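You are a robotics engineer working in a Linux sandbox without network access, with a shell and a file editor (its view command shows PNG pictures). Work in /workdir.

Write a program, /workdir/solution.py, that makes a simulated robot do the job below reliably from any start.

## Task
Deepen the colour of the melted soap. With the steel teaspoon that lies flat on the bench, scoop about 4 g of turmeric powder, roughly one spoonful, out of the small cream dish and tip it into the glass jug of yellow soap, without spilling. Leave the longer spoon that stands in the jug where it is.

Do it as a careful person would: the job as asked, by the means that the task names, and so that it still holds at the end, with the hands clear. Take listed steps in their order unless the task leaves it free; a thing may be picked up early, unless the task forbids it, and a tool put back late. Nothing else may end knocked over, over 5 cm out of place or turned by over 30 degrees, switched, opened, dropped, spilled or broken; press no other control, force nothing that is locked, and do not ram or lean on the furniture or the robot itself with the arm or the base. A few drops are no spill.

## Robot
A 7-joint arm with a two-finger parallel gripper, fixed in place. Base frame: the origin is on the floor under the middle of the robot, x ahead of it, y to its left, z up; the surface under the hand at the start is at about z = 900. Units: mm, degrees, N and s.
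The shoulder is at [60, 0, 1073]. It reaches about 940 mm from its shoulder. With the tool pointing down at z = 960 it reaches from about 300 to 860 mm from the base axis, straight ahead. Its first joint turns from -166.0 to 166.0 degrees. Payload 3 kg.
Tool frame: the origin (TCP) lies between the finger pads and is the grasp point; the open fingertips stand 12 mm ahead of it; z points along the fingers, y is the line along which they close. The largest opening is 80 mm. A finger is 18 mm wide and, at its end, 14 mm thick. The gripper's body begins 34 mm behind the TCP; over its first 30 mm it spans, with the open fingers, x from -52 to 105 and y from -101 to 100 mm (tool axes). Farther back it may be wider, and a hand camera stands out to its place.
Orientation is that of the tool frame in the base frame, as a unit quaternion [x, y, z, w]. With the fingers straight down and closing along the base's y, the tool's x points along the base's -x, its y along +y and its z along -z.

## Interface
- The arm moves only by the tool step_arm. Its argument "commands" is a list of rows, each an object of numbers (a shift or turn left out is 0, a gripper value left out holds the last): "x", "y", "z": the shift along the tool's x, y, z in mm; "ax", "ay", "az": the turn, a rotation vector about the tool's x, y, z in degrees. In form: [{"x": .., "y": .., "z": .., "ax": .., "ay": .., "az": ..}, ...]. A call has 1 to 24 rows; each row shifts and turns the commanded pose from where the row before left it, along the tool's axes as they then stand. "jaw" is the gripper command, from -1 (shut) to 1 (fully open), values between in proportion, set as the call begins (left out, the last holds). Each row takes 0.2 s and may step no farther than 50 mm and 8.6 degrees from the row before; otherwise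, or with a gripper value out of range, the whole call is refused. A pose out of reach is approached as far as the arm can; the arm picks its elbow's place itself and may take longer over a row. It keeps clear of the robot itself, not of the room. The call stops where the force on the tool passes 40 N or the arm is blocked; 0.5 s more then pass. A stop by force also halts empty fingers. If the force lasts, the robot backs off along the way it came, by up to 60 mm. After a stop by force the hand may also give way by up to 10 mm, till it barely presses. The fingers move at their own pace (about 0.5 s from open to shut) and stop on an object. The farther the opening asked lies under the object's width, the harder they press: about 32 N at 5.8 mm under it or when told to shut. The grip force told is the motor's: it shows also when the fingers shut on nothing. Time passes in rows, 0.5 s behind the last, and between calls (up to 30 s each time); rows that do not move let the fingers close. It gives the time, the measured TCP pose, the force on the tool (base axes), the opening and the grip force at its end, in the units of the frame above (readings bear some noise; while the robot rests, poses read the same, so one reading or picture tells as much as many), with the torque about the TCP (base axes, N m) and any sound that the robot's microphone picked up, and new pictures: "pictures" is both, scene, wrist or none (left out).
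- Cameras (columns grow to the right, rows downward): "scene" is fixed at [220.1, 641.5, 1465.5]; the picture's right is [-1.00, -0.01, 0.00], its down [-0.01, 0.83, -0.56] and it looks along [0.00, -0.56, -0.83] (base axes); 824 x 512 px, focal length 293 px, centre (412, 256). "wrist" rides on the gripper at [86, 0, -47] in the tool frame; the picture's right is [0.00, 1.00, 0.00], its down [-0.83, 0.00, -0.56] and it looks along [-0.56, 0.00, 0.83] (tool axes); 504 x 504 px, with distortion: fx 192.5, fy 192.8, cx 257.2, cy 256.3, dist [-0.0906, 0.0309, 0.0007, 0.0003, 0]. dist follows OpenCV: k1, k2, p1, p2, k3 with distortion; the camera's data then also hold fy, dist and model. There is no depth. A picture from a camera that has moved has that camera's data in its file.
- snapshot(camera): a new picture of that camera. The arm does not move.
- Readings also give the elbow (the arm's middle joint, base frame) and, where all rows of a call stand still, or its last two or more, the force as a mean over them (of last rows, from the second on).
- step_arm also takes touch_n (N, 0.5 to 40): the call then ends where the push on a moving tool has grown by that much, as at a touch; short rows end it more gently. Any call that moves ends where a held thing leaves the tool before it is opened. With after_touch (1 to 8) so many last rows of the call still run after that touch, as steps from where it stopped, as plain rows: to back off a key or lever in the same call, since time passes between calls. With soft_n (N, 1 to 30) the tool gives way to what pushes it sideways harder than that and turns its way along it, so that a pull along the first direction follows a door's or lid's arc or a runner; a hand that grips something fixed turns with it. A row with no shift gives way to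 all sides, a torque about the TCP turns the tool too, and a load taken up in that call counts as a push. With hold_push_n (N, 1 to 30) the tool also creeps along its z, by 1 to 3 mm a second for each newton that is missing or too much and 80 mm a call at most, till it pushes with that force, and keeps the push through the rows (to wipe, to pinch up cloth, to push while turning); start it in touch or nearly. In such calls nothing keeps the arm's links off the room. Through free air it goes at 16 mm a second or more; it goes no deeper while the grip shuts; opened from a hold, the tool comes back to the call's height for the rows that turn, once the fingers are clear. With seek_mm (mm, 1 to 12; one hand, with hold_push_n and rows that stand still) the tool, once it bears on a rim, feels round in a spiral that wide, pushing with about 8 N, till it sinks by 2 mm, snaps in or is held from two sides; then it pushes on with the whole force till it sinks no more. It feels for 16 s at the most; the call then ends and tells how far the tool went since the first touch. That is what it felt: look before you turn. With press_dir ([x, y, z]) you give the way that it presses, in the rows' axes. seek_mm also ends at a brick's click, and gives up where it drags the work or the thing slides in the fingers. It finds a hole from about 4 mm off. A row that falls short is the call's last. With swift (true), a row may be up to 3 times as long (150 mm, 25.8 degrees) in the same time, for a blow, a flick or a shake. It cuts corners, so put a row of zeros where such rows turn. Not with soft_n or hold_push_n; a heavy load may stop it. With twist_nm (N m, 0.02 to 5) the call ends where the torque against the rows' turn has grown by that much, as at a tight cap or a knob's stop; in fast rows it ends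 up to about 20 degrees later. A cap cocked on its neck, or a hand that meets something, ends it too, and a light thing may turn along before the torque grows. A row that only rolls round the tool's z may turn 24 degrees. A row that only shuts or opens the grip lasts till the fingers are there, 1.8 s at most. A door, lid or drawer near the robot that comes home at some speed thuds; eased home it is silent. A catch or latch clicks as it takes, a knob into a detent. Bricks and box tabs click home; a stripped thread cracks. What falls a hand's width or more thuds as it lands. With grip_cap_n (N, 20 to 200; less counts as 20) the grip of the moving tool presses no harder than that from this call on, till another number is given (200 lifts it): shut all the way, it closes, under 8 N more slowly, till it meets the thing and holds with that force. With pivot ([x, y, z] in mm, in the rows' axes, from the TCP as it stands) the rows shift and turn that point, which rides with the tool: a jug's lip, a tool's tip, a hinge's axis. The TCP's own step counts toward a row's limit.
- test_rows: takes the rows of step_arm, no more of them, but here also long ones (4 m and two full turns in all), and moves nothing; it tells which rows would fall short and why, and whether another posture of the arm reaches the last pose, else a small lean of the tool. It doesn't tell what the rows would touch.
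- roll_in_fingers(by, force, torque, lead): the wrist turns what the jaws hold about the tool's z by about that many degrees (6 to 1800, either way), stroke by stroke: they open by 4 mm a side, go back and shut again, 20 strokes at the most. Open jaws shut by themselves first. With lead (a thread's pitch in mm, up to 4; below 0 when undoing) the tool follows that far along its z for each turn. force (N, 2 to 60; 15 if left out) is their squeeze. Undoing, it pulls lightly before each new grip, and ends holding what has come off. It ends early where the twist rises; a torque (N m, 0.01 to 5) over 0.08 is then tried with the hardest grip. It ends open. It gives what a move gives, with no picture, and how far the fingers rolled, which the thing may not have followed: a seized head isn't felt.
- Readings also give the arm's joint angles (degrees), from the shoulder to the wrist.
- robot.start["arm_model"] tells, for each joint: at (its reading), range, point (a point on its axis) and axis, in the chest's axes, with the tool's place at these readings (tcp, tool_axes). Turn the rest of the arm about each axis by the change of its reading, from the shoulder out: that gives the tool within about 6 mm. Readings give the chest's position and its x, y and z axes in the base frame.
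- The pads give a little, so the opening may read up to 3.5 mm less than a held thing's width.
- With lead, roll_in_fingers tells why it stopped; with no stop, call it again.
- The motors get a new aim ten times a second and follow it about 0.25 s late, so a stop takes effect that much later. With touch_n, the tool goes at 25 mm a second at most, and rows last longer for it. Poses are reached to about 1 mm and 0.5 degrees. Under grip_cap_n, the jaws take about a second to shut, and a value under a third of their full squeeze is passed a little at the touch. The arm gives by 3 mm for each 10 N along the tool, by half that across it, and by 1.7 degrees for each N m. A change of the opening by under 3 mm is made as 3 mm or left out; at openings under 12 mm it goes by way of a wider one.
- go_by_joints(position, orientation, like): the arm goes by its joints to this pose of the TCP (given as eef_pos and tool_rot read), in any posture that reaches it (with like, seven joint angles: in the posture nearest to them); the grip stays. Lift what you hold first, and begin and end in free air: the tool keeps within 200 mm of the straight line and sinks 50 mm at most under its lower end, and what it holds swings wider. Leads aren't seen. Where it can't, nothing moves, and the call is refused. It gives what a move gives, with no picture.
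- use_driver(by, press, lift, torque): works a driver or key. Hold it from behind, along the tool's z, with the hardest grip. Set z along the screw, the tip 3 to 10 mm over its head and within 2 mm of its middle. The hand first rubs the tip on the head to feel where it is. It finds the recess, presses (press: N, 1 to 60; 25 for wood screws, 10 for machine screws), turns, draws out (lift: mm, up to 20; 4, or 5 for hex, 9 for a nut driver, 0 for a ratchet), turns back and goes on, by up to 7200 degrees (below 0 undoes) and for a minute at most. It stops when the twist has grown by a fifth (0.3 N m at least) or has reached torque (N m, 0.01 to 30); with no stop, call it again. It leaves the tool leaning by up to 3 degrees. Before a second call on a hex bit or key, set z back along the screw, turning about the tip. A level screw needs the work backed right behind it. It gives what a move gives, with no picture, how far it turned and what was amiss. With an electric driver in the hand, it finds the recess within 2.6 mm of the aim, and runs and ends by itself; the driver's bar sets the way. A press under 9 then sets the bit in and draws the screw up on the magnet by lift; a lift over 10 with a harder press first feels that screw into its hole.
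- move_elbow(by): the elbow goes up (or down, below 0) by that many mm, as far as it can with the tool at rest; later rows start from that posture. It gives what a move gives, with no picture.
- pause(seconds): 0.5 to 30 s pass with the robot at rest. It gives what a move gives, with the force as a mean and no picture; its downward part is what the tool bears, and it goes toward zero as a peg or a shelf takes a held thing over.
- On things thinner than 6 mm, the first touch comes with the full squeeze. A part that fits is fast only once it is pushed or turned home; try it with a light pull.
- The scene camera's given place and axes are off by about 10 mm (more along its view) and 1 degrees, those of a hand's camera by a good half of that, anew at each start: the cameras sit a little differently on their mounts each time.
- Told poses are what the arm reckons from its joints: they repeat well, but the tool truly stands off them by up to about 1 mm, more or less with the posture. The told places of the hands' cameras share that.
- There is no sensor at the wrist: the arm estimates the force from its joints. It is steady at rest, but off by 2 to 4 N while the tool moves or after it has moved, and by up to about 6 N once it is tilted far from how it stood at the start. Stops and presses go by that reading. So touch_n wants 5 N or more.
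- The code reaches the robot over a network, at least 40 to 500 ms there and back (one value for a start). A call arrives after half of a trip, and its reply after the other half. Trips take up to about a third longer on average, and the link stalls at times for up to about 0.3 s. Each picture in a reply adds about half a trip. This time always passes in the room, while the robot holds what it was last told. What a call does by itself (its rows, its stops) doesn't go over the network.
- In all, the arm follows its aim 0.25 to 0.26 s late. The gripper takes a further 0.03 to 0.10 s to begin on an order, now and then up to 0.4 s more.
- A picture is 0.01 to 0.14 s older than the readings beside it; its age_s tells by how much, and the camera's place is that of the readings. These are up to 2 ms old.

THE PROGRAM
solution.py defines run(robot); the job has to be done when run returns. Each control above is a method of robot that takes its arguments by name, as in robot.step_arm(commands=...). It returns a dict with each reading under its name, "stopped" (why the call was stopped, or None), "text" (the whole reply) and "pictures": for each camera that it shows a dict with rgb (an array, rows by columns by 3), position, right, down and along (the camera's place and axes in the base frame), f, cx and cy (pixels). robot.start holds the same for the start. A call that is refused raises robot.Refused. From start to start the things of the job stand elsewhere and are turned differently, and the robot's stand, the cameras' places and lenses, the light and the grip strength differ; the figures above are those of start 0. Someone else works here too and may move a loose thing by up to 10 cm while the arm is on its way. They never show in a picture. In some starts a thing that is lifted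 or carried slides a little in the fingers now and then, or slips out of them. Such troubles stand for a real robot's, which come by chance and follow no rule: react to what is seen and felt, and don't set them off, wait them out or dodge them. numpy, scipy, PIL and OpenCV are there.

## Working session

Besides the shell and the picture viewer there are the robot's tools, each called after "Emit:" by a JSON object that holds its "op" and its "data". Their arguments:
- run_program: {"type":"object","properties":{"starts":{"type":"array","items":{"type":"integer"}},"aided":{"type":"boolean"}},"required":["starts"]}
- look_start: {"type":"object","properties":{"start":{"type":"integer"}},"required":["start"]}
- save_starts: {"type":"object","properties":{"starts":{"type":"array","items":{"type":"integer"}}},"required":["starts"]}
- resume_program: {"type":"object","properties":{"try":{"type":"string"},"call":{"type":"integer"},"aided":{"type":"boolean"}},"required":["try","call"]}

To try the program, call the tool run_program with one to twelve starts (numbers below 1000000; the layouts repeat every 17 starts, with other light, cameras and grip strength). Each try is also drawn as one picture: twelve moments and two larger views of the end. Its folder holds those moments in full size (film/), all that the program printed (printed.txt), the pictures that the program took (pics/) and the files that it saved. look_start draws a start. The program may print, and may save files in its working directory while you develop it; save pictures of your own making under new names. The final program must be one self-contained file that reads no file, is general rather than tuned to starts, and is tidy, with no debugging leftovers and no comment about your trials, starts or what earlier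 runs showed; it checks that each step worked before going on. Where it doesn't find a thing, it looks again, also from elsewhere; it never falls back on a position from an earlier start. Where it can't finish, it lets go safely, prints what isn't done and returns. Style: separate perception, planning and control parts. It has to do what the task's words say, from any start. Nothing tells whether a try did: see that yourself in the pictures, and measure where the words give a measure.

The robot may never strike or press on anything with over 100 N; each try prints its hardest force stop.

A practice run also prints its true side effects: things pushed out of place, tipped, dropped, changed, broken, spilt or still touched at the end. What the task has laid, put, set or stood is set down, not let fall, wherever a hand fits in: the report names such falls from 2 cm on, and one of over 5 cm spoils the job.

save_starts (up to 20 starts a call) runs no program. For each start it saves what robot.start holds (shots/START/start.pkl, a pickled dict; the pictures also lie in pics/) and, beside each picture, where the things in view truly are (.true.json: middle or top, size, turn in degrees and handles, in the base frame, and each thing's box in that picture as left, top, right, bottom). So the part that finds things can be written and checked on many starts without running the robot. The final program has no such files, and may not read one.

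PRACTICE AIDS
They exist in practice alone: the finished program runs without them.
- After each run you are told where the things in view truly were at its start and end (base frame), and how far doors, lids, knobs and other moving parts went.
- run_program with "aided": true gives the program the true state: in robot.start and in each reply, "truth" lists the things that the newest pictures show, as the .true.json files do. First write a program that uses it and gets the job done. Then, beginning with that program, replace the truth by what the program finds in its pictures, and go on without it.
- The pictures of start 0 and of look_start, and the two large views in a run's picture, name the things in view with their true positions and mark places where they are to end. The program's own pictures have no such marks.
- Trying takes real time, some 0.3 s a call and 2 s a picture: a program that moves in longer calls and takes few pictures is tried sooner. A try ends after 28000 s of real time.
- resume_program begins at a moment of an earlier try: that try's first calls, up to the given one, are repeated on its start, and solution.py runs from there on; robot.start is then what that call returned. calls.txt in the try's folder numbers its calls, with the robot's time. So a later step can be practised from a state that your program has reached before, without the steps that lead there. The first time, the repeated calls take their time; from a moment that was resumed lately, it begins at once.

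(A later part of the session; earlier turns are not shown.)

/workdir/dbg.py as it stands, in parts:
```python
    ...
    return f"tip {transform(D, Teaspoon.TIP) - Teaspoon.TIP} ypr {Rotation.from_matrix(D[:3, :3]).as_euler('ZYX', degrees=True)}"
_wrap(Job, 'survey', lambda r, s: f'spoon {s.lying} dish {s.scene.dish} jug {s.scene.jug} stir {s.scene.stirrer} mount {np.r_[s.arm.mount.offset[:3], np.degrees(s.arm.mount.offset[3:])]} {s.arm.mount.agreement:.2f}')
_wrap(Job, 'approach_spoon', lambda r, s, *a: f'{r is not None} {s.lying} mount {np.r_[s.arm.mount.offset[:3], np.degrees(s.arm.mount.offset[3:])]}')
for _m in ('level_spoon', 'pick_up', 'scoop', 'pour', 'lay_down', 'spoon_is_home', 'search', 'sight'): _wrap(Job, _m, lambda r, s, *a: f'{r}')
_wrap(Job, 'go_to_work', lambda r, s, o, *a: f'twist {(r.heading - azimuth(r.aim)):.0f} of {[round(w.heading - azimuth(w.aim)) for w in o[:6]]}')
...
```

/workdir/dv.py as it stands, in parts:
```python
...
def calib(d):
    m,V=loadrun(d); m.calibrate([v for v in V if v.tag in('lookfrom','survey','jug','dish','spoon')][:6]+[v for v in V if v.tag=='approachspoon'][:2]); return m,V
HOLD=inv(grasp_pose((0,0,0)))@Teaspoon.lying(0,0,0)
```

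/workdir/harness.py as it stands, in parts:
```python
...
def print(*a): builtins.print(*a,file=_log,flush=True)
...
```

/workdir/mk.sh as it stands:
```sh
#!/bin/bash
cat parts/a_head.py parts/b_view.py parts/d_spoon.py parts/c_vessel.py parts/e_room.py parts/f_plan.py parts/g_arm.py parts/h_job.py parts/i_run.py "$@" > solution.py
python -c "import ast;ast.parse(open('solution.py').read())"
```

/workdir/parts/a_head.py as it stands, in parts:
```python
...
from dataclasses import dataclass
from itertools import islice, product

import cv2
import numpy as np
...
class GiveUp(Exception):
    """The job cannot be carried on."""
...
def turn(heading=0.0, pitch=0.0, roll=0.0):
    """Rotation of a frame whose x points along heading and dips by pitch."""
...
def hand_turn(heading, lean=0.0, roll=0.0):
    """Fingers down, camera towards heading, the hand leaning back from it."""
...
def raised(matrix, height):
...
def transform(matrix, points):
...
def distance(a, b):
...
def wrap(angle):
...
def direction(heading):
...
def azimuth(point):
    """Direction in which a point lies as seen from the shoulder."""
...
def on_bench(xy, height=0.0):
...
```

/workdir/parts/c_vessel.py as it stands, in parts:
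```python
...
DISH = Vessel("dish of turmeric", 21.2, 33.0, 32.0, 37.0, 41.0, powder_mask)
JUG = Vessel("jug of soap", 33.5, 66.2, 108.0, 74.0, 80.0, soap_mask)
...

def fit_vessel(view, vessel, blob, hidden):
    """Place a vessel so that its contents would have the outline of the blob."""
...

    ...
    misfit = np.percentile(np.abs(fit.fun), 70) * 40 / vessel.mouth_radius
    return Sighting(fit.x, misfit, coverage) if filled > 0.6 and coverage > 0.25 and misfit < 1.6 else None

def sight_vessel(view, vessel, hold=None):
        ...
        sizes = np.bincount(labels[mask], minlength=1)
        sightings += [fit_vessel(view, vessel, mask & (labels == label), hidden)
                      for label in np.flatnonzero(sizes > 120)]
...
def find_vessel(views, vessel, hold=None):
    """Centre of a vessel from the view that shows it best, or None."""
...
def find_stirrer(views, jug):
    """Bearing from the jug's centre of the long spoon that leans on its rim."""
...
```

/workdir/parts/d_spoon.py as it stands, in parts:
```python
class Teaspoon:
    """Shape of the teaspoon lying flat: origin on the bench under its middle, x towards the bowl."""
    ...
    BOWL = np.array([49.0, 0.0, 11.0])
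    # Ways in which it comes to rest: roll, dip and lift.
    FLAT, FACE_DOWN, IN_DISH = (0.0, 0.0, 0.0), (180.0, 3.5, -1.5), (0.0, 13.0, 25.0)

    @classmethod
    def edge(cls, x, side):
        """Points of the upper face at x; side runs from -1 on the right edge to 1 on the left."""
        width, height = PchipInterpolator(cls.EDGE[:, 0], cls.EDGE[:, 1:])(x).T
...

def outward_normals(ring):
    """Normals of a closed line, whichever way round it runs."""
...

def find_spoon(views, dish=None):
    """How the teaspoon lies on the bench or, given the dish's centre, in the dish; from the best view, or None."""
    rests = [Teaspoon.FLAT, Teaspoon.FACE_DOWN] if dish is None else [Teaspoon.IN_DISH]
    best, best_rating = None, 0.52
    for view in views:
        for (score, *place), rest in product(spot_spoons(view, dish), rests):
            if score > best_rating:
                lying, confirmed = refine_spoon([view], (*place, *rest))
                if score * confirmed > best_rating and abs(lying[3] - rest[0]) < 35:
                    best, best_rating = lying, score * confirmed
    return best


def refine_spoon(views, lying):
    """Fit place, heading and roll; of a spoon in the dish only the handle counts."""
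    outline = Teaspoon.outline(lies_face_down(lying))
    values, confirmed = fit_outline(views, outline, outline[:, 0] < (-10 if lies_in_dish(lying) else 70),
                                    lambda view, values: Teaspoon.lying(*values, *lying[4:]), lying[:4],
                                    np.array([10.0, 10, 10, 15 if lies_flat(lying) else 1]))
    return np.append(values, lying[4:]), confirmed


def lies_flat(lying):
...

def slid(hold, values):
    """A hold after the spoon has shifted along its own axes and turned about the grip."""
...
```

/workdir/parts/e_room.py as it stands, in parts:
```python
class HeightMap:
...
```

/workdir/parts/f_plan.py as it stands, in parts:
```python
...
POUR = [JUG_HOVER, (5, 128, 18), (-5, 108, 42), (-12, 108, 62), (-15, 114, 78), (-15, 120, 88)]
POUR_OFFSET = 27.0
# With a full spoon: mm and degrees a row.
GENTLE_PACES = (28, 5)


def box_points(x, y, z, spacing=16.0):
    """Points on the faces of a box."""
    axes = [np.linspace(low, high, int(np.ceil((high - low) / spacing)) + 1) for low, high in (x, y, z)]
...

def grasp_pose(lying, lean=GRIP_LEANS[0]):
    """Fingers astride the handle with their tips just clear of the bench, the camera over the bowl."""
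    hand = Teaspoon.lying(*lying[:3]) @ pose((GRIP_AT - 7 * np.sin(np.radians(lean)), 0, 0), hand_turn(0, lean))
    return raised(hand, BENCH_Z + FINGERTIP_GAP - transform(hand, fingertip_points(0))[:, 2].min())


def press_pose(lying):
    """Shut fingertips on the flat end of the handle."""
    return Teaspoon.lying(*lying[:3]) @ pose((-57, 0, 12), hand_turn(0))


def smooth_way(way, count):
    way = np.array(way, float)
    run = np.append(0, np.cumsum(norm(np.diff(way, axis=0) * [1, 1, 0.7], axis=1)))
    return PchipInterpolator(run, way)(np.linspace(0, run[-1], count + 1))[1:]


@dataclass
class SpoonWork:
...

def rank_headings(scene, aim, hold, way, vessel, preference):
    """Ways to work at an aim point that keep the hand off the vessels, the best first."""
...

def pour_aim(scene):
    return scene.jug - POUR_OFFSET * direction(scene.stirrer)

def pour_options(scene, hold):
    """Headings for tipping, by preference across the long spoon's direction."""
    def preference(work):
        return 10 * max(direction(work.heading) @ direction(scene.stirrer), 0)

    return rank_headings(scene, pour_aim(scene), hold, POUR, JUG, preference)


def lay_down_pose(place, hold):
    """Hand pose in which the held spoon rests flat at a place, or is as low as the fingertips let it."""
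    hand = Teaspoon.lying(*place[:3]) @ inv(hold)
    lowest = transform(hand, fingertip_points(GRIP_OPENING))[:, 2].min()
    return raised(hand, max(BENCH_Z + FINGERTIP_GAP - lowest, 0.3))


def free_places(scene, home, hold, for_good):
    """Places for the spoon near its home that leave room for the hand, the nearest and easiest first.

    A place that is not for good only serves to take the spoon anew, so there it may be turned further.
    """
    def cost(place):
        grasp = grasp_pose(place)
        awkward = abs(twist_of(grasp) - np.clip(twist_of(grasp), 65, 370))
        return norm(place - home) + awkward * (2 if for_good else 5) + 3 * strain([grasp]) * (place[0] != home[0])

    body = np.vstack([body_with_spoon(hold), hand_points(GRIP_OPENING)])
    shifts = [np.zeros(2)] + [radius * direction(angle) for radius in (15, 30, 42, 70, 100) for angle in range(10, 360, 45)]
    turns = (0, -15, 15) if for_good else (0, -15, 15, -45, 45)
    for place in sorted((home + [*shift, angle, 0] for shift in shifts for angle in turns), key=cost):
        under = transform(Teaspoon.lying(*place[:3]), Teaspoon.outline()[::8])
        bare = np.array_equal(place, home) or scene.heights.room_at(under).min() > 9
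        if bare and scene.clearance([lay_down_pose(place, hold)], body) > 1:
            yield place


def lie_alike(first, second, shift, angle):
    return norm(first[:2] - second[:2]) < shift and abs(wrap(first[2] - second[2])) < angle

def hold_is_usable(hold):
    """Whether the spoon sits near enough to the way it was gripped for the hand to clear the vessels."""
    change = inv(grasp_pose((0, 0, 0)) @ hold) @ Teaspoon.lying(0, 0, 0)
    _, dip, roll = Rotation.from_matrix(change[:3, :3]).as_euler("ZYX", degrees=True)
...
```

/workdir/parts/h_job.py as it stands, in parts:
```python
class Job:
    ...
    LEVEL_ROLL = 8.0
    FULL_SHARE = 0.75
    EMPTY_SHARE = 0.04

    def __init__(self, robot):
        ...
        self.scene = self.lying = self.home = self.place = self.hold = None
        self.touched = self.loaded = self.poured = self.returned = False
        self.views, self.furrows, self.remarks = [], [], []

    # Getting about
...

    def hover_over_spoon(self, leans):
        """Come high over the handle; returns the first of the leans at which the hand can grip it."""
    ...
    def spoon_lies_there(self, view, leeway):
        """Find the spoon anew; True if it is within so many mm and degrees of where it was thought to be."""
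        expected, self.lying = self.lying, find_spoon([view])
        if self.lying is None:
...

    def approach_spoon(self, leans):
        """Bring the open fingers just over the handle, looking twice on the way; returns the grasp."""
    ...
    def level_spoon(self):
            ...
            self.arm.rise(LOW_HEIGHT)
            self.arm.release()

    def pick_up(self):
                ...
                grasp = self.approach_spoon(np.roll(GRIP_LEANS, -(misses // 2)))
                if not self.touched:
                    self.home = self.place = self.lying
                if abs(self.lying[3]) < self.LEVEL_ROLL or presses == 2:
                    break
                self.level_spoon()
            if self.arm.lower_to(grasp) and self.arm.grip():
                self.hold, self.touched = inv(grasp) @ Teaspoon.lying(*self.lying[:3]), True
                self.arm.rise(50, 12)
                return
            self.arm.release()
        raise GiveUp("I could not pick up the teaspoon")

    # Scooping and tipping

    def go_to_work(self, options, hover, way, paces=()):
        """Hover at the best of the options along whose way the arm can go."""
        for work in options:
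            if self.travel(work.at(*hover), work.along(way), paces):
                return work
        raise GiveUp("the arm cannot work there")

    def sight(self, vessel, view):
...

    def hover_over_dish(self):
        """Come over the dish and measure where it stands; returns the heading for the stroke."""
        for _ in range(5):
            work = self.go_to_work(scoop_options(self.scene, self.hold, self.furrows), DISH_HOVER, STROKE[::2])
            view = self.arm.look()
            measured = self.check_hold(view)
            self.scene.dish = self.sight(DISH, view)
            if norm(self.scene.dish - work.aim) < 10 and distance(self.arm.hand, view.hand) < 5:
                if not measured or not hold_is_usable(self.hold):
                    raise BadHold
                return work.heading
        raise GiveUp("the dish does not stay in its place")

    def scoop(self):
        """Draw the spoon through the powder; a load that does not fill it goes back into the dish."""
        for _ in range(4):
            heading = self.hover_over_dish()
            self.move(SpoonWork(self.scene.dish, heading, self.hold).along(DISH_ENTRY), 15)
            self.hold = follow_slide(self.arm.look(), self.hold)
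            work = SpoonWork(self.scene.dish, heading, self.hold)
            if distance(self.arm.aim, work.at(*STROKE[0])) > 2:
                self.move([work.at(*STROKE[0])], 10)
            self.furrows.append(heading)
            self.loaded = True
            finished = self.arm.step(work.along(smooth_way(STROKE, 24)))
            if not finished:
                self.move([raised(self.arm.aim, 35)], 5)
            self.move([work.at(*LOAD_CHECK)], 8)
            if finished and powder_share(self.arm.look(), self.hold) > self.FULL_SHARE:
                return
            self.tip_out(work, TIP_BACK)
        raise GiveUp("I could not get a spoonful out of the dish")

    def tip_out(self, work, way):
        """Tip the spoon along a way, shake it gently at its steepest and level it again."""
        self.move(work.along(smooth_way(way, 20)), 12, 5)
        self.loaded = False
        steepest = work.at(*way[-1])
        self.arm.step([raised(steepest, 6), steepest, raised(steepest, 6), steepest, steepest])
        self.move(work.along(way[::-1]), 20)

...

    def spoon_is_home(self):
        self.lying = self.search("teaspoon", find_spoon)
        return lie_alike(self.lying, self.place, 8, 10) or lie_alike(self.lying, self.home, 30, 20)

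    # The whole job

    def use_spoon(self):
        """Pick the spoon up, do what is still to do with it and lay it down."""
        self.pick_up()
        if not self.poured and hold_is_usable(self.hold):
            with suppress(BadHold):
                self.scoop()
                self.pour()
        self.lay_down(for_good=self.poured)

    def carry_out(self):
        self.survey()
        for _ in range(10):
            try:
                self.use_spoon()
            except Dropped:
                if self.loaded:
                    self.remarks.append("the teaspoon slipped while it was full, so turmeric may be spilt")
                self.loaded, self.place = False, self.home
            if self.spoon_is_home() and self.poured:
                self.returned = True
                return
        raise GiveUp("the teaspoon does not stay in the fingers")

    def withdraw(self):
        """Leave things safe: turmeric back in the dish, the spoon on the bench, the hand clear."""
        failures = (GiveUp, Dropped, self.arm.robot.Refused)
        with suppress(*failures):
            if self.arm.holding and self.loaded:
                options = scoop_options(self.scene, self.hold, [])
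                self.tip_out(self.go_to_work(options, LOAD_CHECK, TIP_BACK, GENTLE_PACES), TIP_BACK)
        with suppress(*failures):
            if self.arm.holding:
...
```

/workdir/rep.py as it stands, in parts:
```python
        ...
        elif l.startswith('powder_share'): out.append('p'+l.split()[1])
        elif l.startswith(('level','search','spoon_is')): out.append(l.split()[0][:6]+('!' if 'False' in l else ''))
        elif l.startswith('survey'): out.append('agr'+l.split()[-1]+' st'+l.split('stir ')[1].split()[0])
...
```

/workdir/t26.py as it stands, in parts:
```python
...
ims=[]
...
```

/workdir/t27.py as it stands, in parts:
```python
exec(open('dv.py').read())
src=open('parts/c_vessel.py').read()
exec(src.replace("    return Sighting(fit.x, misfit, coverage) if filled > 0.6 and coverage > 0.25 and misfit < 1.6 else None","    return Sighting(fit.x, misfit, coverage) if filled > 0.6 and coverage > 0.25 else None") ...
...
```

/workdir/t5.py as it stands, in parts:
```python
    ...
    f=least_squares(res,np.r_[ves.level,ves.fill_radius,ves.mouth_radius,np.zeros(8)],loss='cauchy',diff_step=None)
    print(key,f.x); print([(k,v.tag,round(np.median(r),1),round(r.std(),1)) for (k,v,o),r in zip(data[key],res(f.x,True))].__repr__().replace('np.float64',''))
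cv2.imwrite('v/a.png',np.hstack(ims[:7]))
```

```bash
cd /workdir && python - <<'E'
def sub(s,a,b,n=1):
    assert s.count(a)>=1,a
    return s.replace(a,b)
def cut(s,a,b,new):
    i=s.index(a); j=s.index(b,i) if b else len(s)
    return s[:i]+new+s[j:]
# head
s=open('parts/a_head.py').read()
s=sub(s,"from itertools import islice, product\n","from itertools import islice, product\nfrom typing import NamedTuple\n")
open('parts/a_head.py','w').write(s)
# spoon
s=open('parts/d_spoon.py').read()
s=sub(s,'''    # Ways in which it comes to rest: roll, dip and lift.
    FLAT, FACE_DOWN, IN_DISH = (0.0, 0.0, 0.0), (180.0, 3.5, -1.5), (0.0, 13.0, 25.0)
''','')
s=cut(s,'\n    @classmethod\n    def lying','def outward_normals','''

# Ways in which the teaspoon comes to rest: roll, dip and lift.
FLAT, FACE_DOWN, IN_DISH = (0.0, 0.0, 0.0), (180.0, 3.5, -1.5), (0.0, 13.0, 23.0)


class Lying(NamedTuple):
    """Where and how the teaspoon lies."""
    x: float = 0.0
    y: float = 0.0
    heading: float = 0.0
    roll: float = 0.0
    dip: float = 0.0
    lift: float = 0.0

    @property
    def xy(self):
        return np.array(self[:2])

    @property
    def pose(self):
        return pose(on_bench(self.xy, 8 + self.lift), turn(self.heading, self.dip, self.roll)) @ pose((0, 0, -8))

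    @property
    def level(self):
        return self._replace(roll=0.0)

    @property
    def face_down(self):
        return abs(self.roll) > 90

    @property
    def in_dish(self):
        return self.lift > 10

    def is_near(self, other, shift, angle):
        return norm(self.xy - other.xy) < shift and abs(wrap(self.heading - other.heading)) < angle


''')
s=cut(s,'def find_spoon','def slid(','''def find_spoon(views, dish=None):
    """How the teaspoon lies on the bench or, given the dish's centre, in the dish; from the best view, or None."""
    best, best_rating = None, 0.52
    for view in views:
        for (score, *place), rest in product(spot_spoons(view, dish), [FLAT, FACE_DOWN] if dish is None else [IN_DISH]):
            if score > best_rating:
                lying, confirmed = refine_spoon([view], Lying(*place, *rest))
                if score * confirmed > best_rating and abs(lying.roll - rest[0]) < 35:
                    best, best_rating = lying, score * confirmed
    return best


def refine_spoon(views, lying):
    """Fit place, heading and roll; of a spoon in the dish only the handle counts."""
    outline = Teaspoon.outline(lying.face_down)
    spread = np.array([10.0, 10, 10, 1 if lying.face_down or lying.in_dish else 15])
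    values, confirmed = fit_outline(views, outline, outline[:, 0] < (-10 if lying.in_dish else 70),
                                    lambda view, values: Lying(*values, *lying[4:]).pose, lying[:4], spread)
    return Lying(*values, *lying[4:]), confirmed


''')
open('parts/d_spoon.py','w').write(s)
# vessel
s=open('parts/c_vessel.py').read()
s=sub(s,"def fit_vessel(view, vessel, blob, hidden):","def fit_vessel(view, vessel, blob, hidden, most_misfit):")
s=sub(s,"misfit < 1.6 else None","misfit < most_misfit else None")
s=sub(s,"mask & (labels == label), hidden)","mask & (labels == label), hidden, 1.6 if hold is None else 3.5)")
open('parts/c_vessel.py','w').write(s)
# plan
s=open('parts/f_plan.py').read()
s=sub(s,'''POUR_OFFSET = 27.0
''','''POUR_OFFSET = 27.0
# Way of the TCP that turns a spoon held by its end: it swings under the hand, then its tip
# drags on the bench and pivots it in the fingers till it lies face up.
END_GRIP, END_LEAN = (-57.0, 0.0, 16.0), 35.0
TURN_OVER = [(-57, 90, -END_LEAN), (-70, 130, 10), (-80, 138, 45), (-82, 133, 65), (-80, 123, 65),
             (-45, 112, 56), (-10, 90, 45), (25, 58, 29), (45, 32, 16), (57, 16, 6)]
''')
s=cut(s,'def grasp_pose','def smooth_way','''def grasp_pose(lying, lean=GRIP_LEANS[0]):
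    """Fingers astride the handle with their tips just clear of the bench, the camera over the bowl."""
    if lying.face_down:
        return Lying(*lying[:3]).pose @ pose(END_GRIP, hand_turn(0, END_LEAN))
    hand = pose((GRIP_AT - 7 * np.sin(np.radians(lean)), 0, 0), hand_turn(0, lean))
    return lying.level.pose @ raised(hand, FINGERTIP_GAP - transform(hand, fingertip_points(0))[:, 2].min())


def press_pose(lying):
    """Shut fingertips on the flat end of the handle."""
    return lying.level.pose @ pose((-57, 0, 12), hand_turn(0))


def stroke_way(deeper):
    return [(ahead, height - deeper * (height < 20), dip) for ahead, height, dip in STROKE]


''')
s=cut(s,'def rank_headings','def pour_aim','''def rank_works(scene, aims, hold, way, ignore, extra_cost):
    """Ways to work at one of the aim points that keep the hand off the jug, the best first."""
    body, ranked = hand_points(8), []
    for aim, twist in product(aims, range(75, 376, 10)):
        work = SpoonWork(aim, azimuth(aim) + twist, hold)
        hands = work.along(way)
        gap = scene.clearance(hands, body, with_dish=False)
        cost = extra_cost(work, gap) + 0.3 * strain(hands) + 0.05 * abs(twist - 275)
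        if gap > 5 and np.isfinite(cost):
            ranked.append((cost + 3 * scene.intrusion(hands, body, ignore), work))
    return [work for _, work in sorted(ranked, key=lambda entry: entry[0])]


def scoop_options(scene, hold):
    return rank_works(scene, [scene.dish], hold, [DISH_HOVER] + STROKE[::2], (scene.dish, 1.7 * DISH.outer_radius),
                      lambda work, gap: max(35 - gap, 0))


''')
s=cut(s,'def pour_options','def lay_down_pose','''def pour_options(scene, hold):
    """Headings for tipping, by preference across the long spoon's direction."""
    return rank_works(scene, [pour_aim(scene)], hold, POUR, (scene.jug, 1.7 * JUG.outer_radius),
                      lambda work, gap: 10 * max(direction(work.heading) @ direction(scene.stirrer), 0))


def shifts_around(radii):
    return [np.zeros(2)] + [radius * direction(angle) for radius in radii for angle in range(10, 360, 45)]


def turn_over_options(scene, lying):
    """Stretches of bare bench to turn the spoon over on, such that it can be taken again afterwards."""
    def cost(work, gap):
        track = work.aim + np.linspace(-115, 75, 12)[:, None] * direction(work.heading)
        if (scene.heights.room_at(track).min() < 25 or scene.clearance(work.along(TURN_OVER), hand_points(8)) < 15
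                or twist_of(grasp_pose(Lying(*work.aim, work.heading + 180))) % 360 < EASY_TWISTS[0]):
            return np.inf
        return 0.02 * norm(work.aim - lying.xy)

    tip_at_tcp = inv(pose(Teaspoon.TIP, hand_turn(0)))
    return rank_works(scene, lying.xy + shifts_around((50, 100, 160)), tip_at_tcp, TURN_OVER, (lying.xy, 0), cost)


''')
s=sub(s,"hand = Teaspoon.lying(*place[:3]) @ inv(hold)","hand = place.pose @ inv(hold)")
s=cut(s,'    def cost(place):','def hold_is_usable','''    def cost(place):
        grasp = grasp_pose(place)
        awkward = abs(twist_of(grasp) - np.clip(twist_of(grasp), 65, 370))
        return norm(np.subtract(place, home)) + awkward * (2 if for_good else 5) + 3 * strain([grasp]) * (place.x != home.x)

    body = np.vstack([body_with_spoon(hold), hand_points(GRIP_OPENING)])
    turns = (0, -15, 15) if for_good else (0, -15, 15, -45, 45)
    places = [Lying(*home.xy + shift, home.heading + angle)
              for shift, angle in product(shifts_around((15, 30, 42, 70, 100)), turns)]
    for place in sorted(places, key=cost):
        bare = place == home or scene.heights.room_at(transform(place.pose, Teaspoon.outline()[::8])).min() > 9
        if bare and scene.clearance([lay_down_pose(place, hold)], body) > 1:
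            yield place


''')
s=sub(s,"inv(grasp_pose((0, 0, 0)) @ hold) @ Teaspoon.lying(0, 0, 0)","inv(grasp_pose(Lying()) @ hold) @ Lying().pose")
open('parts/f_plan.py','w').write(s)
# job
s=open('parts/h_job.py').read()
s=sub(s,"    FULL_SHARE = 0.75\n","    # Shares of the bowl that look yellow with about 3.3 g and about 4.8 g on it, and when it is empty.\n    FULL_SHARES = (0.75, 0.99)\n")
s=sub(s,"        self.views, self.furrows, self.remarks = [], [], []\n","        self.strokes, self.deeper = 0, 0.0\n        self.views, self.remarks = [], []\n")
s=sub(s,'''    def hover_over_spoon(''','''    def locate_spoon(self, views):
        return find_spoon(views) or (find_spoon(views, self.scene.dish) if self.touched else None)

    def hover_over_spoon(''')
s=cut(s,"        expected, self.lying = self.lying, find_spoon([view])","    def approach_spoon",'''        expected, seen = self.lying, self.locate_spoon([view])
        self.lying = seen or self.search("teaspoon", self.locate_spoon)
        return bool(seen) and seen.is_near(expected, leeway, leeway) and seen[4:] == expected[4:]

''')
s=cut(s,"                if not self.touched:","    # Scooping and tipping",'''                if not self.touched:
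                    self.home = self.place = Lying(*self.lying[:3])
                if presses == 2 or not self.LEVEL_ROLL < abs(self.lying.roll) < 90:
                    break
                self.level_spoon()
            if self.arm.lower_to(grasp) and self.arm.grip():
                self.hold, self.touched, self.loaded = inv(grasp) @ self.lying.level.pose, True, self.lying.in_dish
                self.reach([raised(grasp, 35)], 12)
                return
            self.arm.release()
        raise GiveUp("I could not pick up the teaspoon")

    def turn_over(self):
        """Lay a spoon that was found face down on its back again."""
        work = self.go_to_work(turn_over_options(self.scene, self.lying), TURN_OVER[0], TURN_OVER[1:])
        self.move(work.along(TURN_OVER[1:4]), 20, 6)
        self.reach(work.along(TURN_OVER[4:]), 8, 4)
        self.arm.release()
        self.arm.rise(120)

''')
s=cut(s,"    def hover_over_dish","    def tip_out",'''    def hover_over_dish(self):
        """Come over the dish and measure where it stands; returns the heading for the stroke."""
        for _ in range(5):
            work = self.go_to_work(scoop_options(self.scene, self.hold), DISH_HOVER, STROKE[::2])
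            view = self.arm.look()
            measured = self.check_hold(view)
            centre = self.sight(DISH, view)
            # Powder that has been dug into shows the centre only roughly.
            if not self.strokes or norm(centre - self.scene.dish) > 10:
                self.scene.dish = centre
            if norm(centre - work.aim) < 10 and distance(self.arm.hand, view.hand) < 5:
                if not measured or not hold_is_usable(self.hold):
                    raise BadHold
                return work.heading
        raise GiveUp("the dish does not stay in its place")

    def stroke(self, heading):
        """Draw the spoon through the powder; returns the work and the share of the bowl that is covered."""
        self.move(SpoonWork(self.scene.dish, heading, self.hold).along(DISH_ENTRY), 15)
        self.hold = follow_slide(self.arm.look(), self.hold)
        work = SpoonWork(self.scene.dish, heading, self.hold)
        if distance(self.arm.aim, work.at(*STROKE[0])) > 2:
            self.move([work.at(*STROKE[0])], 10)
        self.strokes, self.loaded = self.strokes + 1, True
        if not self.arm.step(work.along(smooth_way(stroke_way(self.deeper), 24))):
            self.move([raised(self.arm.aim, 35)], 5)
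        self.move([work.at(*LOAD_CHECK)], 8)
        return work, powder_share(self.arm.look(), self.hold)

    def scoop(self):
        """Take a spoonful; too small or too large a load goes back, and the next stroke goes deeper or less deep."""
        while self.strokes < 8:
            work, share = self.stroke(self.hover_over_dish())
            least, most = self.FULL_SHARES + np.array([-0.03, 0.02]) * max(self.strokes - 3, 0)
            if least < share < most:
                return
            self.deeper = np.clip(self.deeper + (0.8 if share <= least else -1.2), -2.4, 2.4)
            self.tip_out(work, TIP_BACK)
            if self.strokes % 4 == 0:
                raise BadHold
        raise GiveUp("I could not get a spoonful out of the dish")

    def put_load_back(self):
        self.tip_out(self.go_to_work(scoop_options(self.scene, self.hold), LOAD_CHECK, TIP_BACK, GENTLE_PACES), TIP_BACK)

''')
s=cut(s,"    def spoon_is_home","    def withdraw",'''    def spoon_is_home(self):
        lying = self.lying = self.search("teaspoon", self.locate_spoon)
        return lying[4:] == FLAT[1:] and (lying.is_near(self.place, 8, 10) or lying.is_near(self.home, 30, 20))

    # The whole job

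    def use_spoon(self):
        """Pick the spoon up, do what is still to do with it and lay it down."""
        self.pick_up()
        if self.lying.face_down:
            self.turn_over()
            return
        if self.loaded:
            self.put_load_back()
        if not self.poured and hold_is_usable(self.hold):
            with suppress(BadHold):
                self.scoop()
                self.pour()
        self.lay_down(for_good=self.poured)

    def carry_out(self):
        self.survey()
        for _ in range(10):
            try:
                self.use_spoon()
            except Dropped:
                self.place = self.home
            self.returned = self.spoon_is_home()
            if self.loaded and not self.lying.in_dish:
                self.remarks.append("the teaspoon slipped while it was full, so turmeric may be spilt")
            self.loaded = False
            if self.returned and self.poured:
                return
        raise GiveUp("the teaspoon does not stay in the fingers")

''')
s=sub(s,'''                options = scoop_options(self.scene, self.hold, [])
                self.tip_out(self.go_to_work(options, LOAD_CHECK, TIP_BACK, GENTLE_PACES), TIP_BACK)
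''','''                self.put_load_back()
''')
s=sub(s,'''        self.arm.release()
        for misses in range(6):''','''        self.returned = False
        self.arm.release()
        for misses in range(6):''')
open('parts/h_job.py','w').write(s)
for f in ('dv.py','dbg.py'):
    s=open(f).read()
    s=s.replace("grasp_pose((0,0,0))","grasp_pose(Lying())").replace("grasp_pose((0, 0, 0))","grasp_pose(Lying())").replace("Teaspoon.lying(0,0,0)","Lying().pose").replace("Teaspoon.lying(0, 0, 0)","Lying().pose")
    s=s.replace("spoon {s.lying}","spoon {np.array(s.lying[:4])}").replace("{r is not None} {s.lying}","{r is not None} {np.array(s.lying[:4])}").replace("lambda r, s, *a: f'{r}')","lambda r, s, *a: f'{np.array(r) if isinstance(r, tuple) else r}')").replace("'level_spoon', ","'level_spoon', 'turn_over', 'put_load_back', ")
    open(f,'w').write(s)
s=open('rep.py').read()
s=s.replace("('level','search','spoon_is')","('level','search','spoon_is','turn_over','put_load')")
open('rep.py','w').write(s)
E
grep -n "Teaspoon.lying\|lie_alike\|furrows" parts/*; cat > t31.py <<'E'
exec(open('dv.py').read())
for d in sorted(glob.glob('runs/024_start*'))+sorted(glob.glob('runs/027_start*')):
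    m,V=calib(d); S=V[:4]; H=HeightMap(S); jug=find_vessel(S,JUG); sc=Scene(find_vessel(S,DISH),jug,find_stirrer(S,jug),H); l=find_spoon(S)
    t0=time.time(); o=turn_over_options(sc,l)
    print(d[5:],np.array(l),len(o),'%.1fs'%(time.time()-t0),[(w.aim.round().tolist(),round(w.heading-azimuth(w.aim)),round(sc.intrusion(w.along(TURN_OVER),hand_points(8),(l.xy,0)),1),round(strain(w.along(TURN_OVER)))) for w in o[:2]])
E
python t31.py 2>&1 | sed 's/np.float64//g'
```

```text
024_start205 [306.87 288.84  32.17   3.7    0.     0.  ] 223 1.2s [([307.0, 289.0], 275, (0.0), 0), ([307.0, 289.0], 265, (0.0), 0)]
024_start206 [ 74.6  714.77  82.68  -6.38   0.     0.  ] 220 1.0s [([92.0, 616.0], 275, (0.0), 0), ([92.0, 616.0], 285, (0.0), 0)]
024_start207 [110.58 476.61 295.44  -0.66   0.     0.  ] 273 1.2s [([111.0, 477.0], 275, (0.0), 0), ([111.0, 477.0], 285, (0.0), 0)]
024_start208 [176.38 569.8   99.59  -1.44   0.     0.  ] 208 1.0s [([78.0, 552.0], 275, (0.0), 0), ([275.0, 587.0], 285, (0.6), 0)]
024_start210 [  9.72 571.31 108.37  -9.12   0.     0.  ] 188 0.9s [([59.0, 580.0], 275, (0.0), 0), ([59.0, 580.0], 265, (0.0), 0)]
024_start211 [ -8.44 514.37 102.15 -12.85   0.     0.  ] 176 0.9s [([41.0, 523.0], 275, (0.0), 0), ([41.0, 523.0], 265, (0.0), 0)]
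024_start216 [235.46 260.92 336.12  -6.78   0.     0.  ] 100 0.8s [([276.0, 232.0], 275, (0.0), 0), ([264.0, 302.0], 275, (0.0), 0)]
024_start217 [ 61.64 506.56 117.43  -2.54   0.     0.  ] 171 0.9s [([111.0, 515.0], 275, (0.0), 0), ([111.0, 515.0], 265, (0.0), 0)]
027_start204 [ 91.93 575.42 285.01  -1.18   0.     0.  ] 251 1.1s [([109.0, 477.0], 265, (0.0), 0), ([-7.0, 558.0], 265, (0.1), 0)]
027_start209 [123.58 516.56 227.63  -0.32   0.     0.  ] 186 1.0s [([115.0, 566.0], 275, (0.0), 0), ([124.0, 517.0], 255, (0.0), 0)]
027_start212 [338.23 352.13 210.49  -1.22   0.     0.  ] 221 1.0s [([379.0, 323.0], 275, (0.0), 0), ([338.0, 352.0], 255, (0.0), 0)]
027_start213 [ 57.03 576.25 227.9   -4.54   0.     0.  ] 252 1.1s [([57.0, 576.0], 275, (0.0), 0), ([57.0, 576.0], 265, (0.0), 0)]
027_start214 [-10.48 582.25 320.26   0.27   0.     0.  ] 211 1.0s [([-2.0, 533.0], 255, (0.0), 0), ([-10.0, 582.0], 265, (0.7), 0)]
027_start215 [171.8  554.11 176.46  -0.2    0.     0.  ] 242 1.1s [([213.0, 525.0], 275, (0.0), 0), ([143.0, 513.0], 275, (0.1), 0)]
027_start218 [ 52.38 691.09 283.41  10.58   0.     0.  ] 208 1.0s [([61.0, 642.0], 275, (0.0), 0), ([70.0, 593.0], 255, (0.0), 0)]
027_start219 [274.24 480.11  34.27   4.92   0.     0.  ] 235 1.2s [([225.0, 471.0], 275, (0.1), 0), ([225.0, 471.0], 285, (0.1), 0)]
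```

```bash
cd /workdir && ./mk.sh dbg.py && awk '$0 ~ /14[0-9]\./' runs/024_start217/calls.txt | cut -c1-140 | head -8; echo; grep -n "4[0-9]\." runs/025_start216/calls.txt | cut -c1-120 | tail -8; echo;  grep  " 5[0-9]\." runs/027_start212/calls.txt | cut -c1-120 | head -5
```

```text
107 140.5 s test_rows
108 144.3 s step_arm
109 146.3 s step_arm
110 146.5 s snapshot
111 147.1 s test_rows

29:29 41.6 s snapshot
30:30 43.7 s step_arm
31:31 45.4 s step_arm
32:32 45.5 s snapshot
33:33 45.9 s test_rows
34:34 48.9 s step_arm
35:35 49.0 s snapshot
36:36 49.5 s test_rows

28 54.6 s step_arm
29 57.3 s step_arm
30 57.7 s snapshot
31 58.5 s test_rows
```

Emit:
{"op": "resume_program", "data": {"try": "024_start217", "call": 109, "aided": true}}

```text
start 217: the program ran to its end; ended at 532 s after 206 calls; force stops 0; side effects: none; picture: runs/028_start217/film.png
truly, at the start (base frame, mm): teaspoon middle [62.0, 508.0, 907.0], turned 117.0 degrees; small dish middle [484.0, 592.0, 916.0], turned 62.0 degrees; glass measuring jug middle [593.0, 426.0, 954.0], turned 151.0 degrees; stirring spoon middle [602.0, 460.0, 965.0], turned -147.0 degrees; kitchen scale tare button middle [243.0, 639.0, 919.0], slid to -0.0 (shut 0.0, open 2.0); lemongrass oil bottle middle [680.0, 485.0, 939.0], turned -35.0 degrees
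truly, at the end (base frame, mm): teaspoon middle [231.0, 452.0, 907.0], turned -135.0 degrees; small dish middle [484.0, 592.0, 916.0], turned 62.0 degrees; glass measuring jug middle [593.0, 426.0, 954.0], turned 151.0 degrees; kitchen scale tare button middle [243.0, 639.0, 919.0], slid to -0.0 (shut 0.0, open 2.0); kitchen scale middle [265.0, 739.0, 909.0], turned -45.0 degrees; stirring spoon middle [602.0, 460.0, 965.0], turned -147.0 degrees
truly, parts that move: kitchen scale tare button slides from 0 (shut) to 2 (open) mm: -0 at the start, -0 to -0 on the way, -0 at the end; spray button slides from 0 (shut) to 6 (open) mm: -0 at the start, -0 to -0 on the way, -0 at the end; microwave time dial turns from 0 (shut) to 330 (open) degrees: 0 at the start, 0 to 0 on the way, 0 at the end; microwave start button slides from 0 (shut) to 2 (open) mm: -0 at the start, -0 to -0 on the way, -0 at the end; microwave stop button slides from 0 (shut) to 2 (open) mm: -0 at the start, -0 to -0 on the way, -0 at the end
```

```bash
cd /workdir && python rep.py 028; sed -n '/^grip/,/^spoon_is_home/p' runs/028_start217/log.txt | cut -c1-170 | head -20
```

```text
217(L13) agr0.98 st42 A+177 g8.7 tw275 SLIP search spoon_! A+-17 touch err [0. 0.3 3.3] level_ A+-3 g6.3 SLIP search spoon_! A+2 g6.3 SLIP search spoon_ A+-2 g6.3 tw285 [-7.2 -0.5 -10.8] [-0.1 7.3 0. ] q0.98 SLID [-8.1 -0.5 -14.5] ypr [-0.1 9.8 0. ] p0.32 tw295 [-21.3 0.4 -21.5] [0.6 19.1 4.9] q0.81 scoop RAISED BadHold() [-21.7 0.2 -23. ] [0.4 18.4 5.2] q0.81 lay search spoon_ A+-3 g6.3 tw285 [-1. -1.2 0.6] [-0.7 -0.4 -1.9] q0.96 p0.39 tw285 [-1.2 -1. 0.5] [-0.5 -0.4 -1.8] q0.96 p0.74 tw285 [-1.1 -1.1 -0.3] [-0.5 -0. -1.9] q0.97 p0.67 scoop RAISED BadHold() [-4. -0.6 -2.4] [-0.2 1.2 0.2] q0.98 lay search spoon_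 A+-2 g6.1 SLIP search spoon_! A+16 touch err [0.2 0.6 3.2] level_ A+0 g6.3 tw285 [-1.9 -0.4 -3.6] [0.1 2.1 0.1] q0.93 p0.84 tw245 [-9.1 -1.1 -7. ] [0.3 5.6 0.8] q0.63 p0.00 [-8.7 -0.8 -6.4] [-0. 3.9 0.8] q0.94 lay search spoon_
grip True 8.7
   step t180.8 n5 [271.  491.7 951. ] err [-0.1 -0.2  0.6] o 8.5 F [2.3, -1.9, 1.3] in [40.9 -0.7 39.4]  
pick_up None
   step t186.8 n19 [175.9 466.7 990. ] err [-0.4  0.6  0.6] o 8.5 F [-1.3, -0.2, -1.8] in [40.4 -0.8 38.8]  
go_to_work twist 275 of [275, 265, 285, 275, 275, 275]
   step t191.3 n19 [ 151.8  473.5 1033. ] err [-0.3  0.3 -0.4] o 8.5 F [4.6, -0.7, 0.1] in [40.9 -0.6 39.2]  
   step t194.8 n14 [225.5 452.8 985.9] err [ 0.7 -0.1  1.1] o 8.5 F [1.7, -0.6, 3.4] in [-10.2  -2.   58.6]  
   SHORT t197.9 n14 [285.6 435.9 916. ] err [-3.7  1.1  6.5] o 0.0 F [0.6, -1.8, 0.2]  stopped in row 13: the held thing left the tool; the commanded pose is now the meas
turn_over RAISED Dropped()
   step t200.7 n10 [ 281.9  437.  1120. ] err [-0.1 -0.4  0.5] o 0.0 F [0.3, -1.0, -1.4]   
  look 6 search ('teasp', [214.0, 497.0, 907.0], 152.0, 13) ('small', [484.0, 592.0, 916.0], 62.0, 0)
search [213.8 496.1 151.5 -18.9   0.    0. ]
spoon_is_home False
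grip True 6.3
   SHORT t244.4 n5 [234.2 486.2 949.9] err [-0.3 -0.7 -0.2] o 0.0 F [1.3, -0.6, 0.3]  stopped in row 5: the held thing left the tool; the commanded pose is now the measur
pick_up RAISED Dropped()
   step t247.0 n9 [ 233.9  485.5 1120. ] err [-0.4  0.5  0. ] o 0.0 F [1.3, -2.1, -0.3]   
  look 11 search ('teasp', [218.0, 495.0, 907.0], 150.0, 5) ('small', [484.0, 592.0, 916.0], 62.0, 0)
search [217.6 494.6 150.3   1.3   0.    0. ]
spoon_is_home False
```

View /workdir/runs/028_start217/film.png

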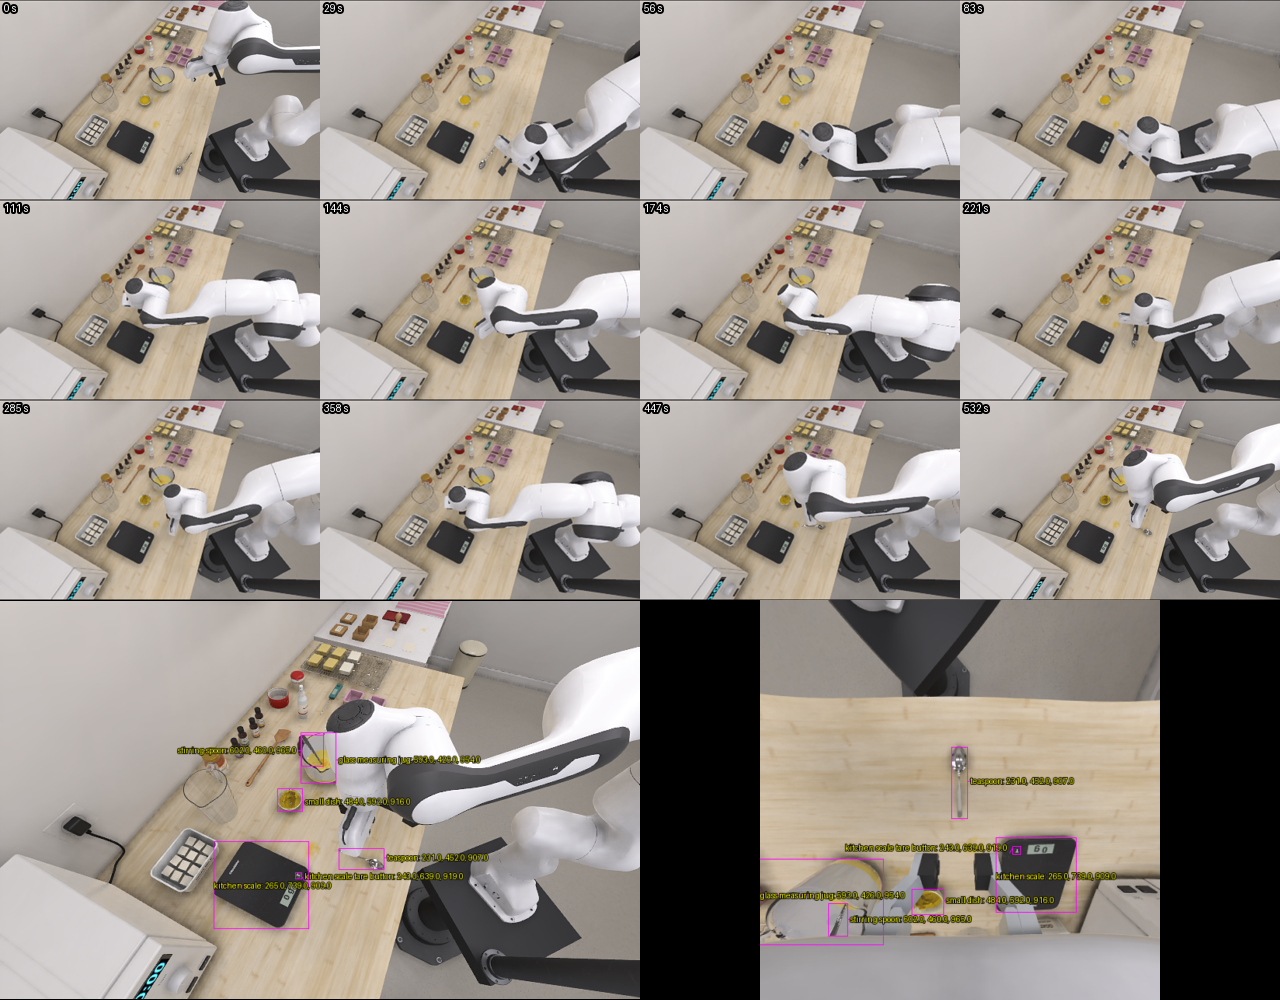

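```bash
cd /workdir && sed -i 's/        for _ in range(10):\n            try/XX/' parts/h_job.py && python - <<'E'
s=open('parts/h_job.py').read()
s=s.replace("        for _ in range(10):\n            try","        for _ in range(16):\n            try")
open('parts/h_job.py','w').write(s)
E
cat > e7.py <<'E'

_survey = Job.survey
def _s(self):
    f = find_spoon
    globals()['find_spoon'] = lambda views, dish=None: f(views, find_vessel(views, DISH))
    _survey(self)
    globals()['find_spoon'] = f
    self.touched = True
    self.home = self.place = Lying(338, 352, -149) if self.scene.dish[1] < 250 else Lying(234, 264, -24)
Job.survey = _s
E
./mk.sh dbg.py e7.py
```

```text
(no output)
```

Emit:
{"op": "resume_program", "data": {"try": "025_start216", "call": 31, "aided": true}}

```text
start 216: the program ran to its end; ended at 150 s after 62 calls; force stops 0; side effects: none; picture: runs/029_start216/film.png
truly, at the start (base frame, mm): teaspoon middle [234.0, 264.0, 907.0], turned -24.0 degrees; small dish middle [251.0, 402.0, 916.0], turned -90.0 degrees; glass measuring jug middle [558.0, 390.0, 954.0], turned 151.0 degrees; stirring spoon middle [567.0, 425.0, 965.0], turned -147.0 degrees; kitchen scale tare button middle [208.0, 604.0, 919.0], slid to -0.0 (shut 0.0, open 2.0); kitchen scale middle [230.0, 704.0, 909.0], turned -45.0 degrees; lemongrass oil bottle middle [645.0, 450.0, 939.0], turned -35.0 degrees
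truly, at the end (base frame, mm): teaspoon middle [220.0, 264.0, 907.0], turned -25.0 degrees; small dish middle [251.0, 402.0, 916.0], turned -90.0 degrees; glass measuring jug middle [558.0, 390.0, 954.0], turned 151.0 degrees; kitchen scale tare button middle [208.0, 604.0, 919.0], slid to -0.0 (shut 0.0, open 2.0); stirring spoon middle [567.0, 425.0, 965.0], turned -147.0 degrees
truly, parts that move: kitchen scale tare button slides from 0 (shut) to 2 (open) mm: -0 at the start, -0 to -0 on the way, -0 at the end; spray button slides from 0 (shut) to 6 (open) mm: -0 at the start, -0 to -0 on the way, -0 at the end; microwave start button slides from 0 (shut) to 2 (open) mm: -0 at the start, -0 to -0 on the way, -0 at the end
```

Emit:
{"op": "resume_program", "data": {"try": "027_start212", "call": 29, "aided": true}}

```text
start 212: the program ran to its end; ended at 140 s after 45 calls; force stops 0; side effects: none; picture: runs/030_start212/film.png
truly, at the start (base frame, mm): teaspoon middle [338.0, 352.0, 907.0], turned -149.0 degrees; small dish middle [599.0, 216.0, 916.0], turned 22.0 degrees; glass measuring jug middle [671.0, -69.0, 954.0], turned 106.0 degrees; kitchen scale tare button middle [574.0, 330.0, 919.0], slid to -0.0 (shut 0.0, open 2.0); stirring spoon middle [701.0, -51.0, 965.0], turned 168.0 degrees
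truly, at the end (base frame, mm): teaspoon middle [556.0, 186.0, 933.0], turned 36.0 degrees; small dish middle [599.0, 216.0, 916.0], turned 22.0 degrees; glass measuring jug middle [671.0, -69.0, 954.0], turned 106.0 degrees; kitchen scale tare button middle [574.0, 330.0, 919.0], slid to -0.0 (shut 0.0, open 2.0); stirring spoon middle [701.0, -51.0, 965.0], turned 168.0 degrees; kitchen scale middle [660.0, 385.0, 909.0], turned -90.0 degrees; lemongrass oil bottle middle [774.0, -88.0, 939.0], turned -80.0 degrees; melting jug middle [910.0, 230.0, 972.0], turned -60.0 degrees; cube of soap base middle [844.0, 377.0, 916.0], turned -90.0 degrees; cube of soap base middle [875.0, 376.0, 916.0], turned -96.0 degrees
truly, parts that move: kitchen scale tare button slides from 0 (shut) to 2 (open) mm: -0 at the start, -0 to -0 on the way, -0 at the end; microwave time dial turns from 0 (shut) to 330 (open) degrees: 0 at the start, 0 to 0 on the way, 0 at the end; microwave start button slides from 0 (shut) to 2 (open) mm: -0 at the start, -0 to -0 on the way, -0 at the end; microwave stop button slides from 0 (shut) to 2 (open) mm: -0 at the start, -0 to -0 on the way, -0 at the end
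Stopped: the teaspoon does not stay in its place.
Not done: no turmeric has gone into the jug.
Not done: the teaspoon may not be back in its place.
```

```bash
cd /workdir && python rep.py 029; python rep.py 030; grep -v '^   step' runs/030_start212/log.txt | cut -c1-150 | sed -n 5,22p; python t26.py 3 030_start212:4 030_start212:5 029_start216:5
```

```text
216(L12) agr0.91 st42 A+-0 g6.5 tw275 put_lo tw275 [-6.3 -1.5 -8.1] [-0.1 4.9 0. ] q0.96 p0.53 tw275 [-12.1 -1.7 -14.8] [-0.2 9.5 0.2] q0.94 p0.85 tw265 [-17.9 -1.6 -29.4] [-0.8 20.1 0. ] q0.82 p0.00 [-22.9 -1. -34.7] [0.5 24.6 -1.5] q0.90 touch err [-0.1 0.9 1.7] lay search spoon_
212(L8) agr0.96 st357 approach_spoon RAISED GiveUp('the teaspoon does not stay in its place' pick_up RAISED GiveUp('the teaspoon does not stay in its place')
survey spoon [557.6 184.2  38.8  -0.4] dish [598.7 215.2] jug [663.4 -51.2] stir 357 mount [ -3.   -4.3 -13.3   0.6   0.2  -0.2] 0.96
  look 4 approachspoon ('teasp', [556.0, 185.0, 933.0], 36.0, 16) ('small', [599.0, 216.0, 916.0], 22.0, 0)
  look 5 approachspoon ('teasp', [556.0, 185.0, 933.0], 36.0, 16) ('small', [599.0, 216.0, 916.0], 22.0, 0)
  look 6 approachspoon ('teasp', [556.0, 185.0, 933.0], 36.0, 16) ('small', [599.0, 216.0, 916.0], 22.0, 0)
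  look 7 approachspoon ('teasp', [556.0, 185.0, 933.0], 36.0, 17) ('small', [599.0, 216.0, 916.0], 22.0, 0)
  look 8 approachspoon ('teasp', [556.0, 185.0, 933.0], 36.0, 17) ('small', [599.0, 216.0, 916.0], 22.0, 0)
  look 9 approachspoon ('teasp', [556.0, 185.0, 933.0], 36.0, 17) ('small', [599.0, 216.0, 916.0], 22.0, 0)
  look 10 approachspoon ('teasp', [556.0, 185.0, 933.0], 36.0, 17) ('small', [599.0, 216.0, 916.0], 22.0, 0)
  look 11 approachspoon ('teasp', [556.0, 185.0, 933.0], 36.0, 17) ('small', [599.0, 216.0, 916.0], 22.0, 0)
  look 12 approachspoon ('teasp', [556.0, 185.0, 933.0], 36.0, 17) ('small', [599.0, 216.0, 916.0], 22.0, 0)
  look 13 approachspoon ('teasp', [556.0, 186.0, 933.0], 36.0, 17) ('small', [599.0, 216.0, 916.0], 22.0, 0)
  look 14 approachspoon ('teasp', [556.0, 186.0, 933.0], 36.0, 17) ('small', [599.0, 216.0, 916.0], 22.0, 0)
  look 15 approachspoon ('teasp', [556.0, 186.0, 933.0], 36.0, 17) ('small', [599.0, 216.0, 916.0], 22.0, 0)
approach_spoon RAISED GiveUp('the teaspoon does not stay in its place')
pick_up RAISED GiveUp('the teaspoon does not stay in its place')
```

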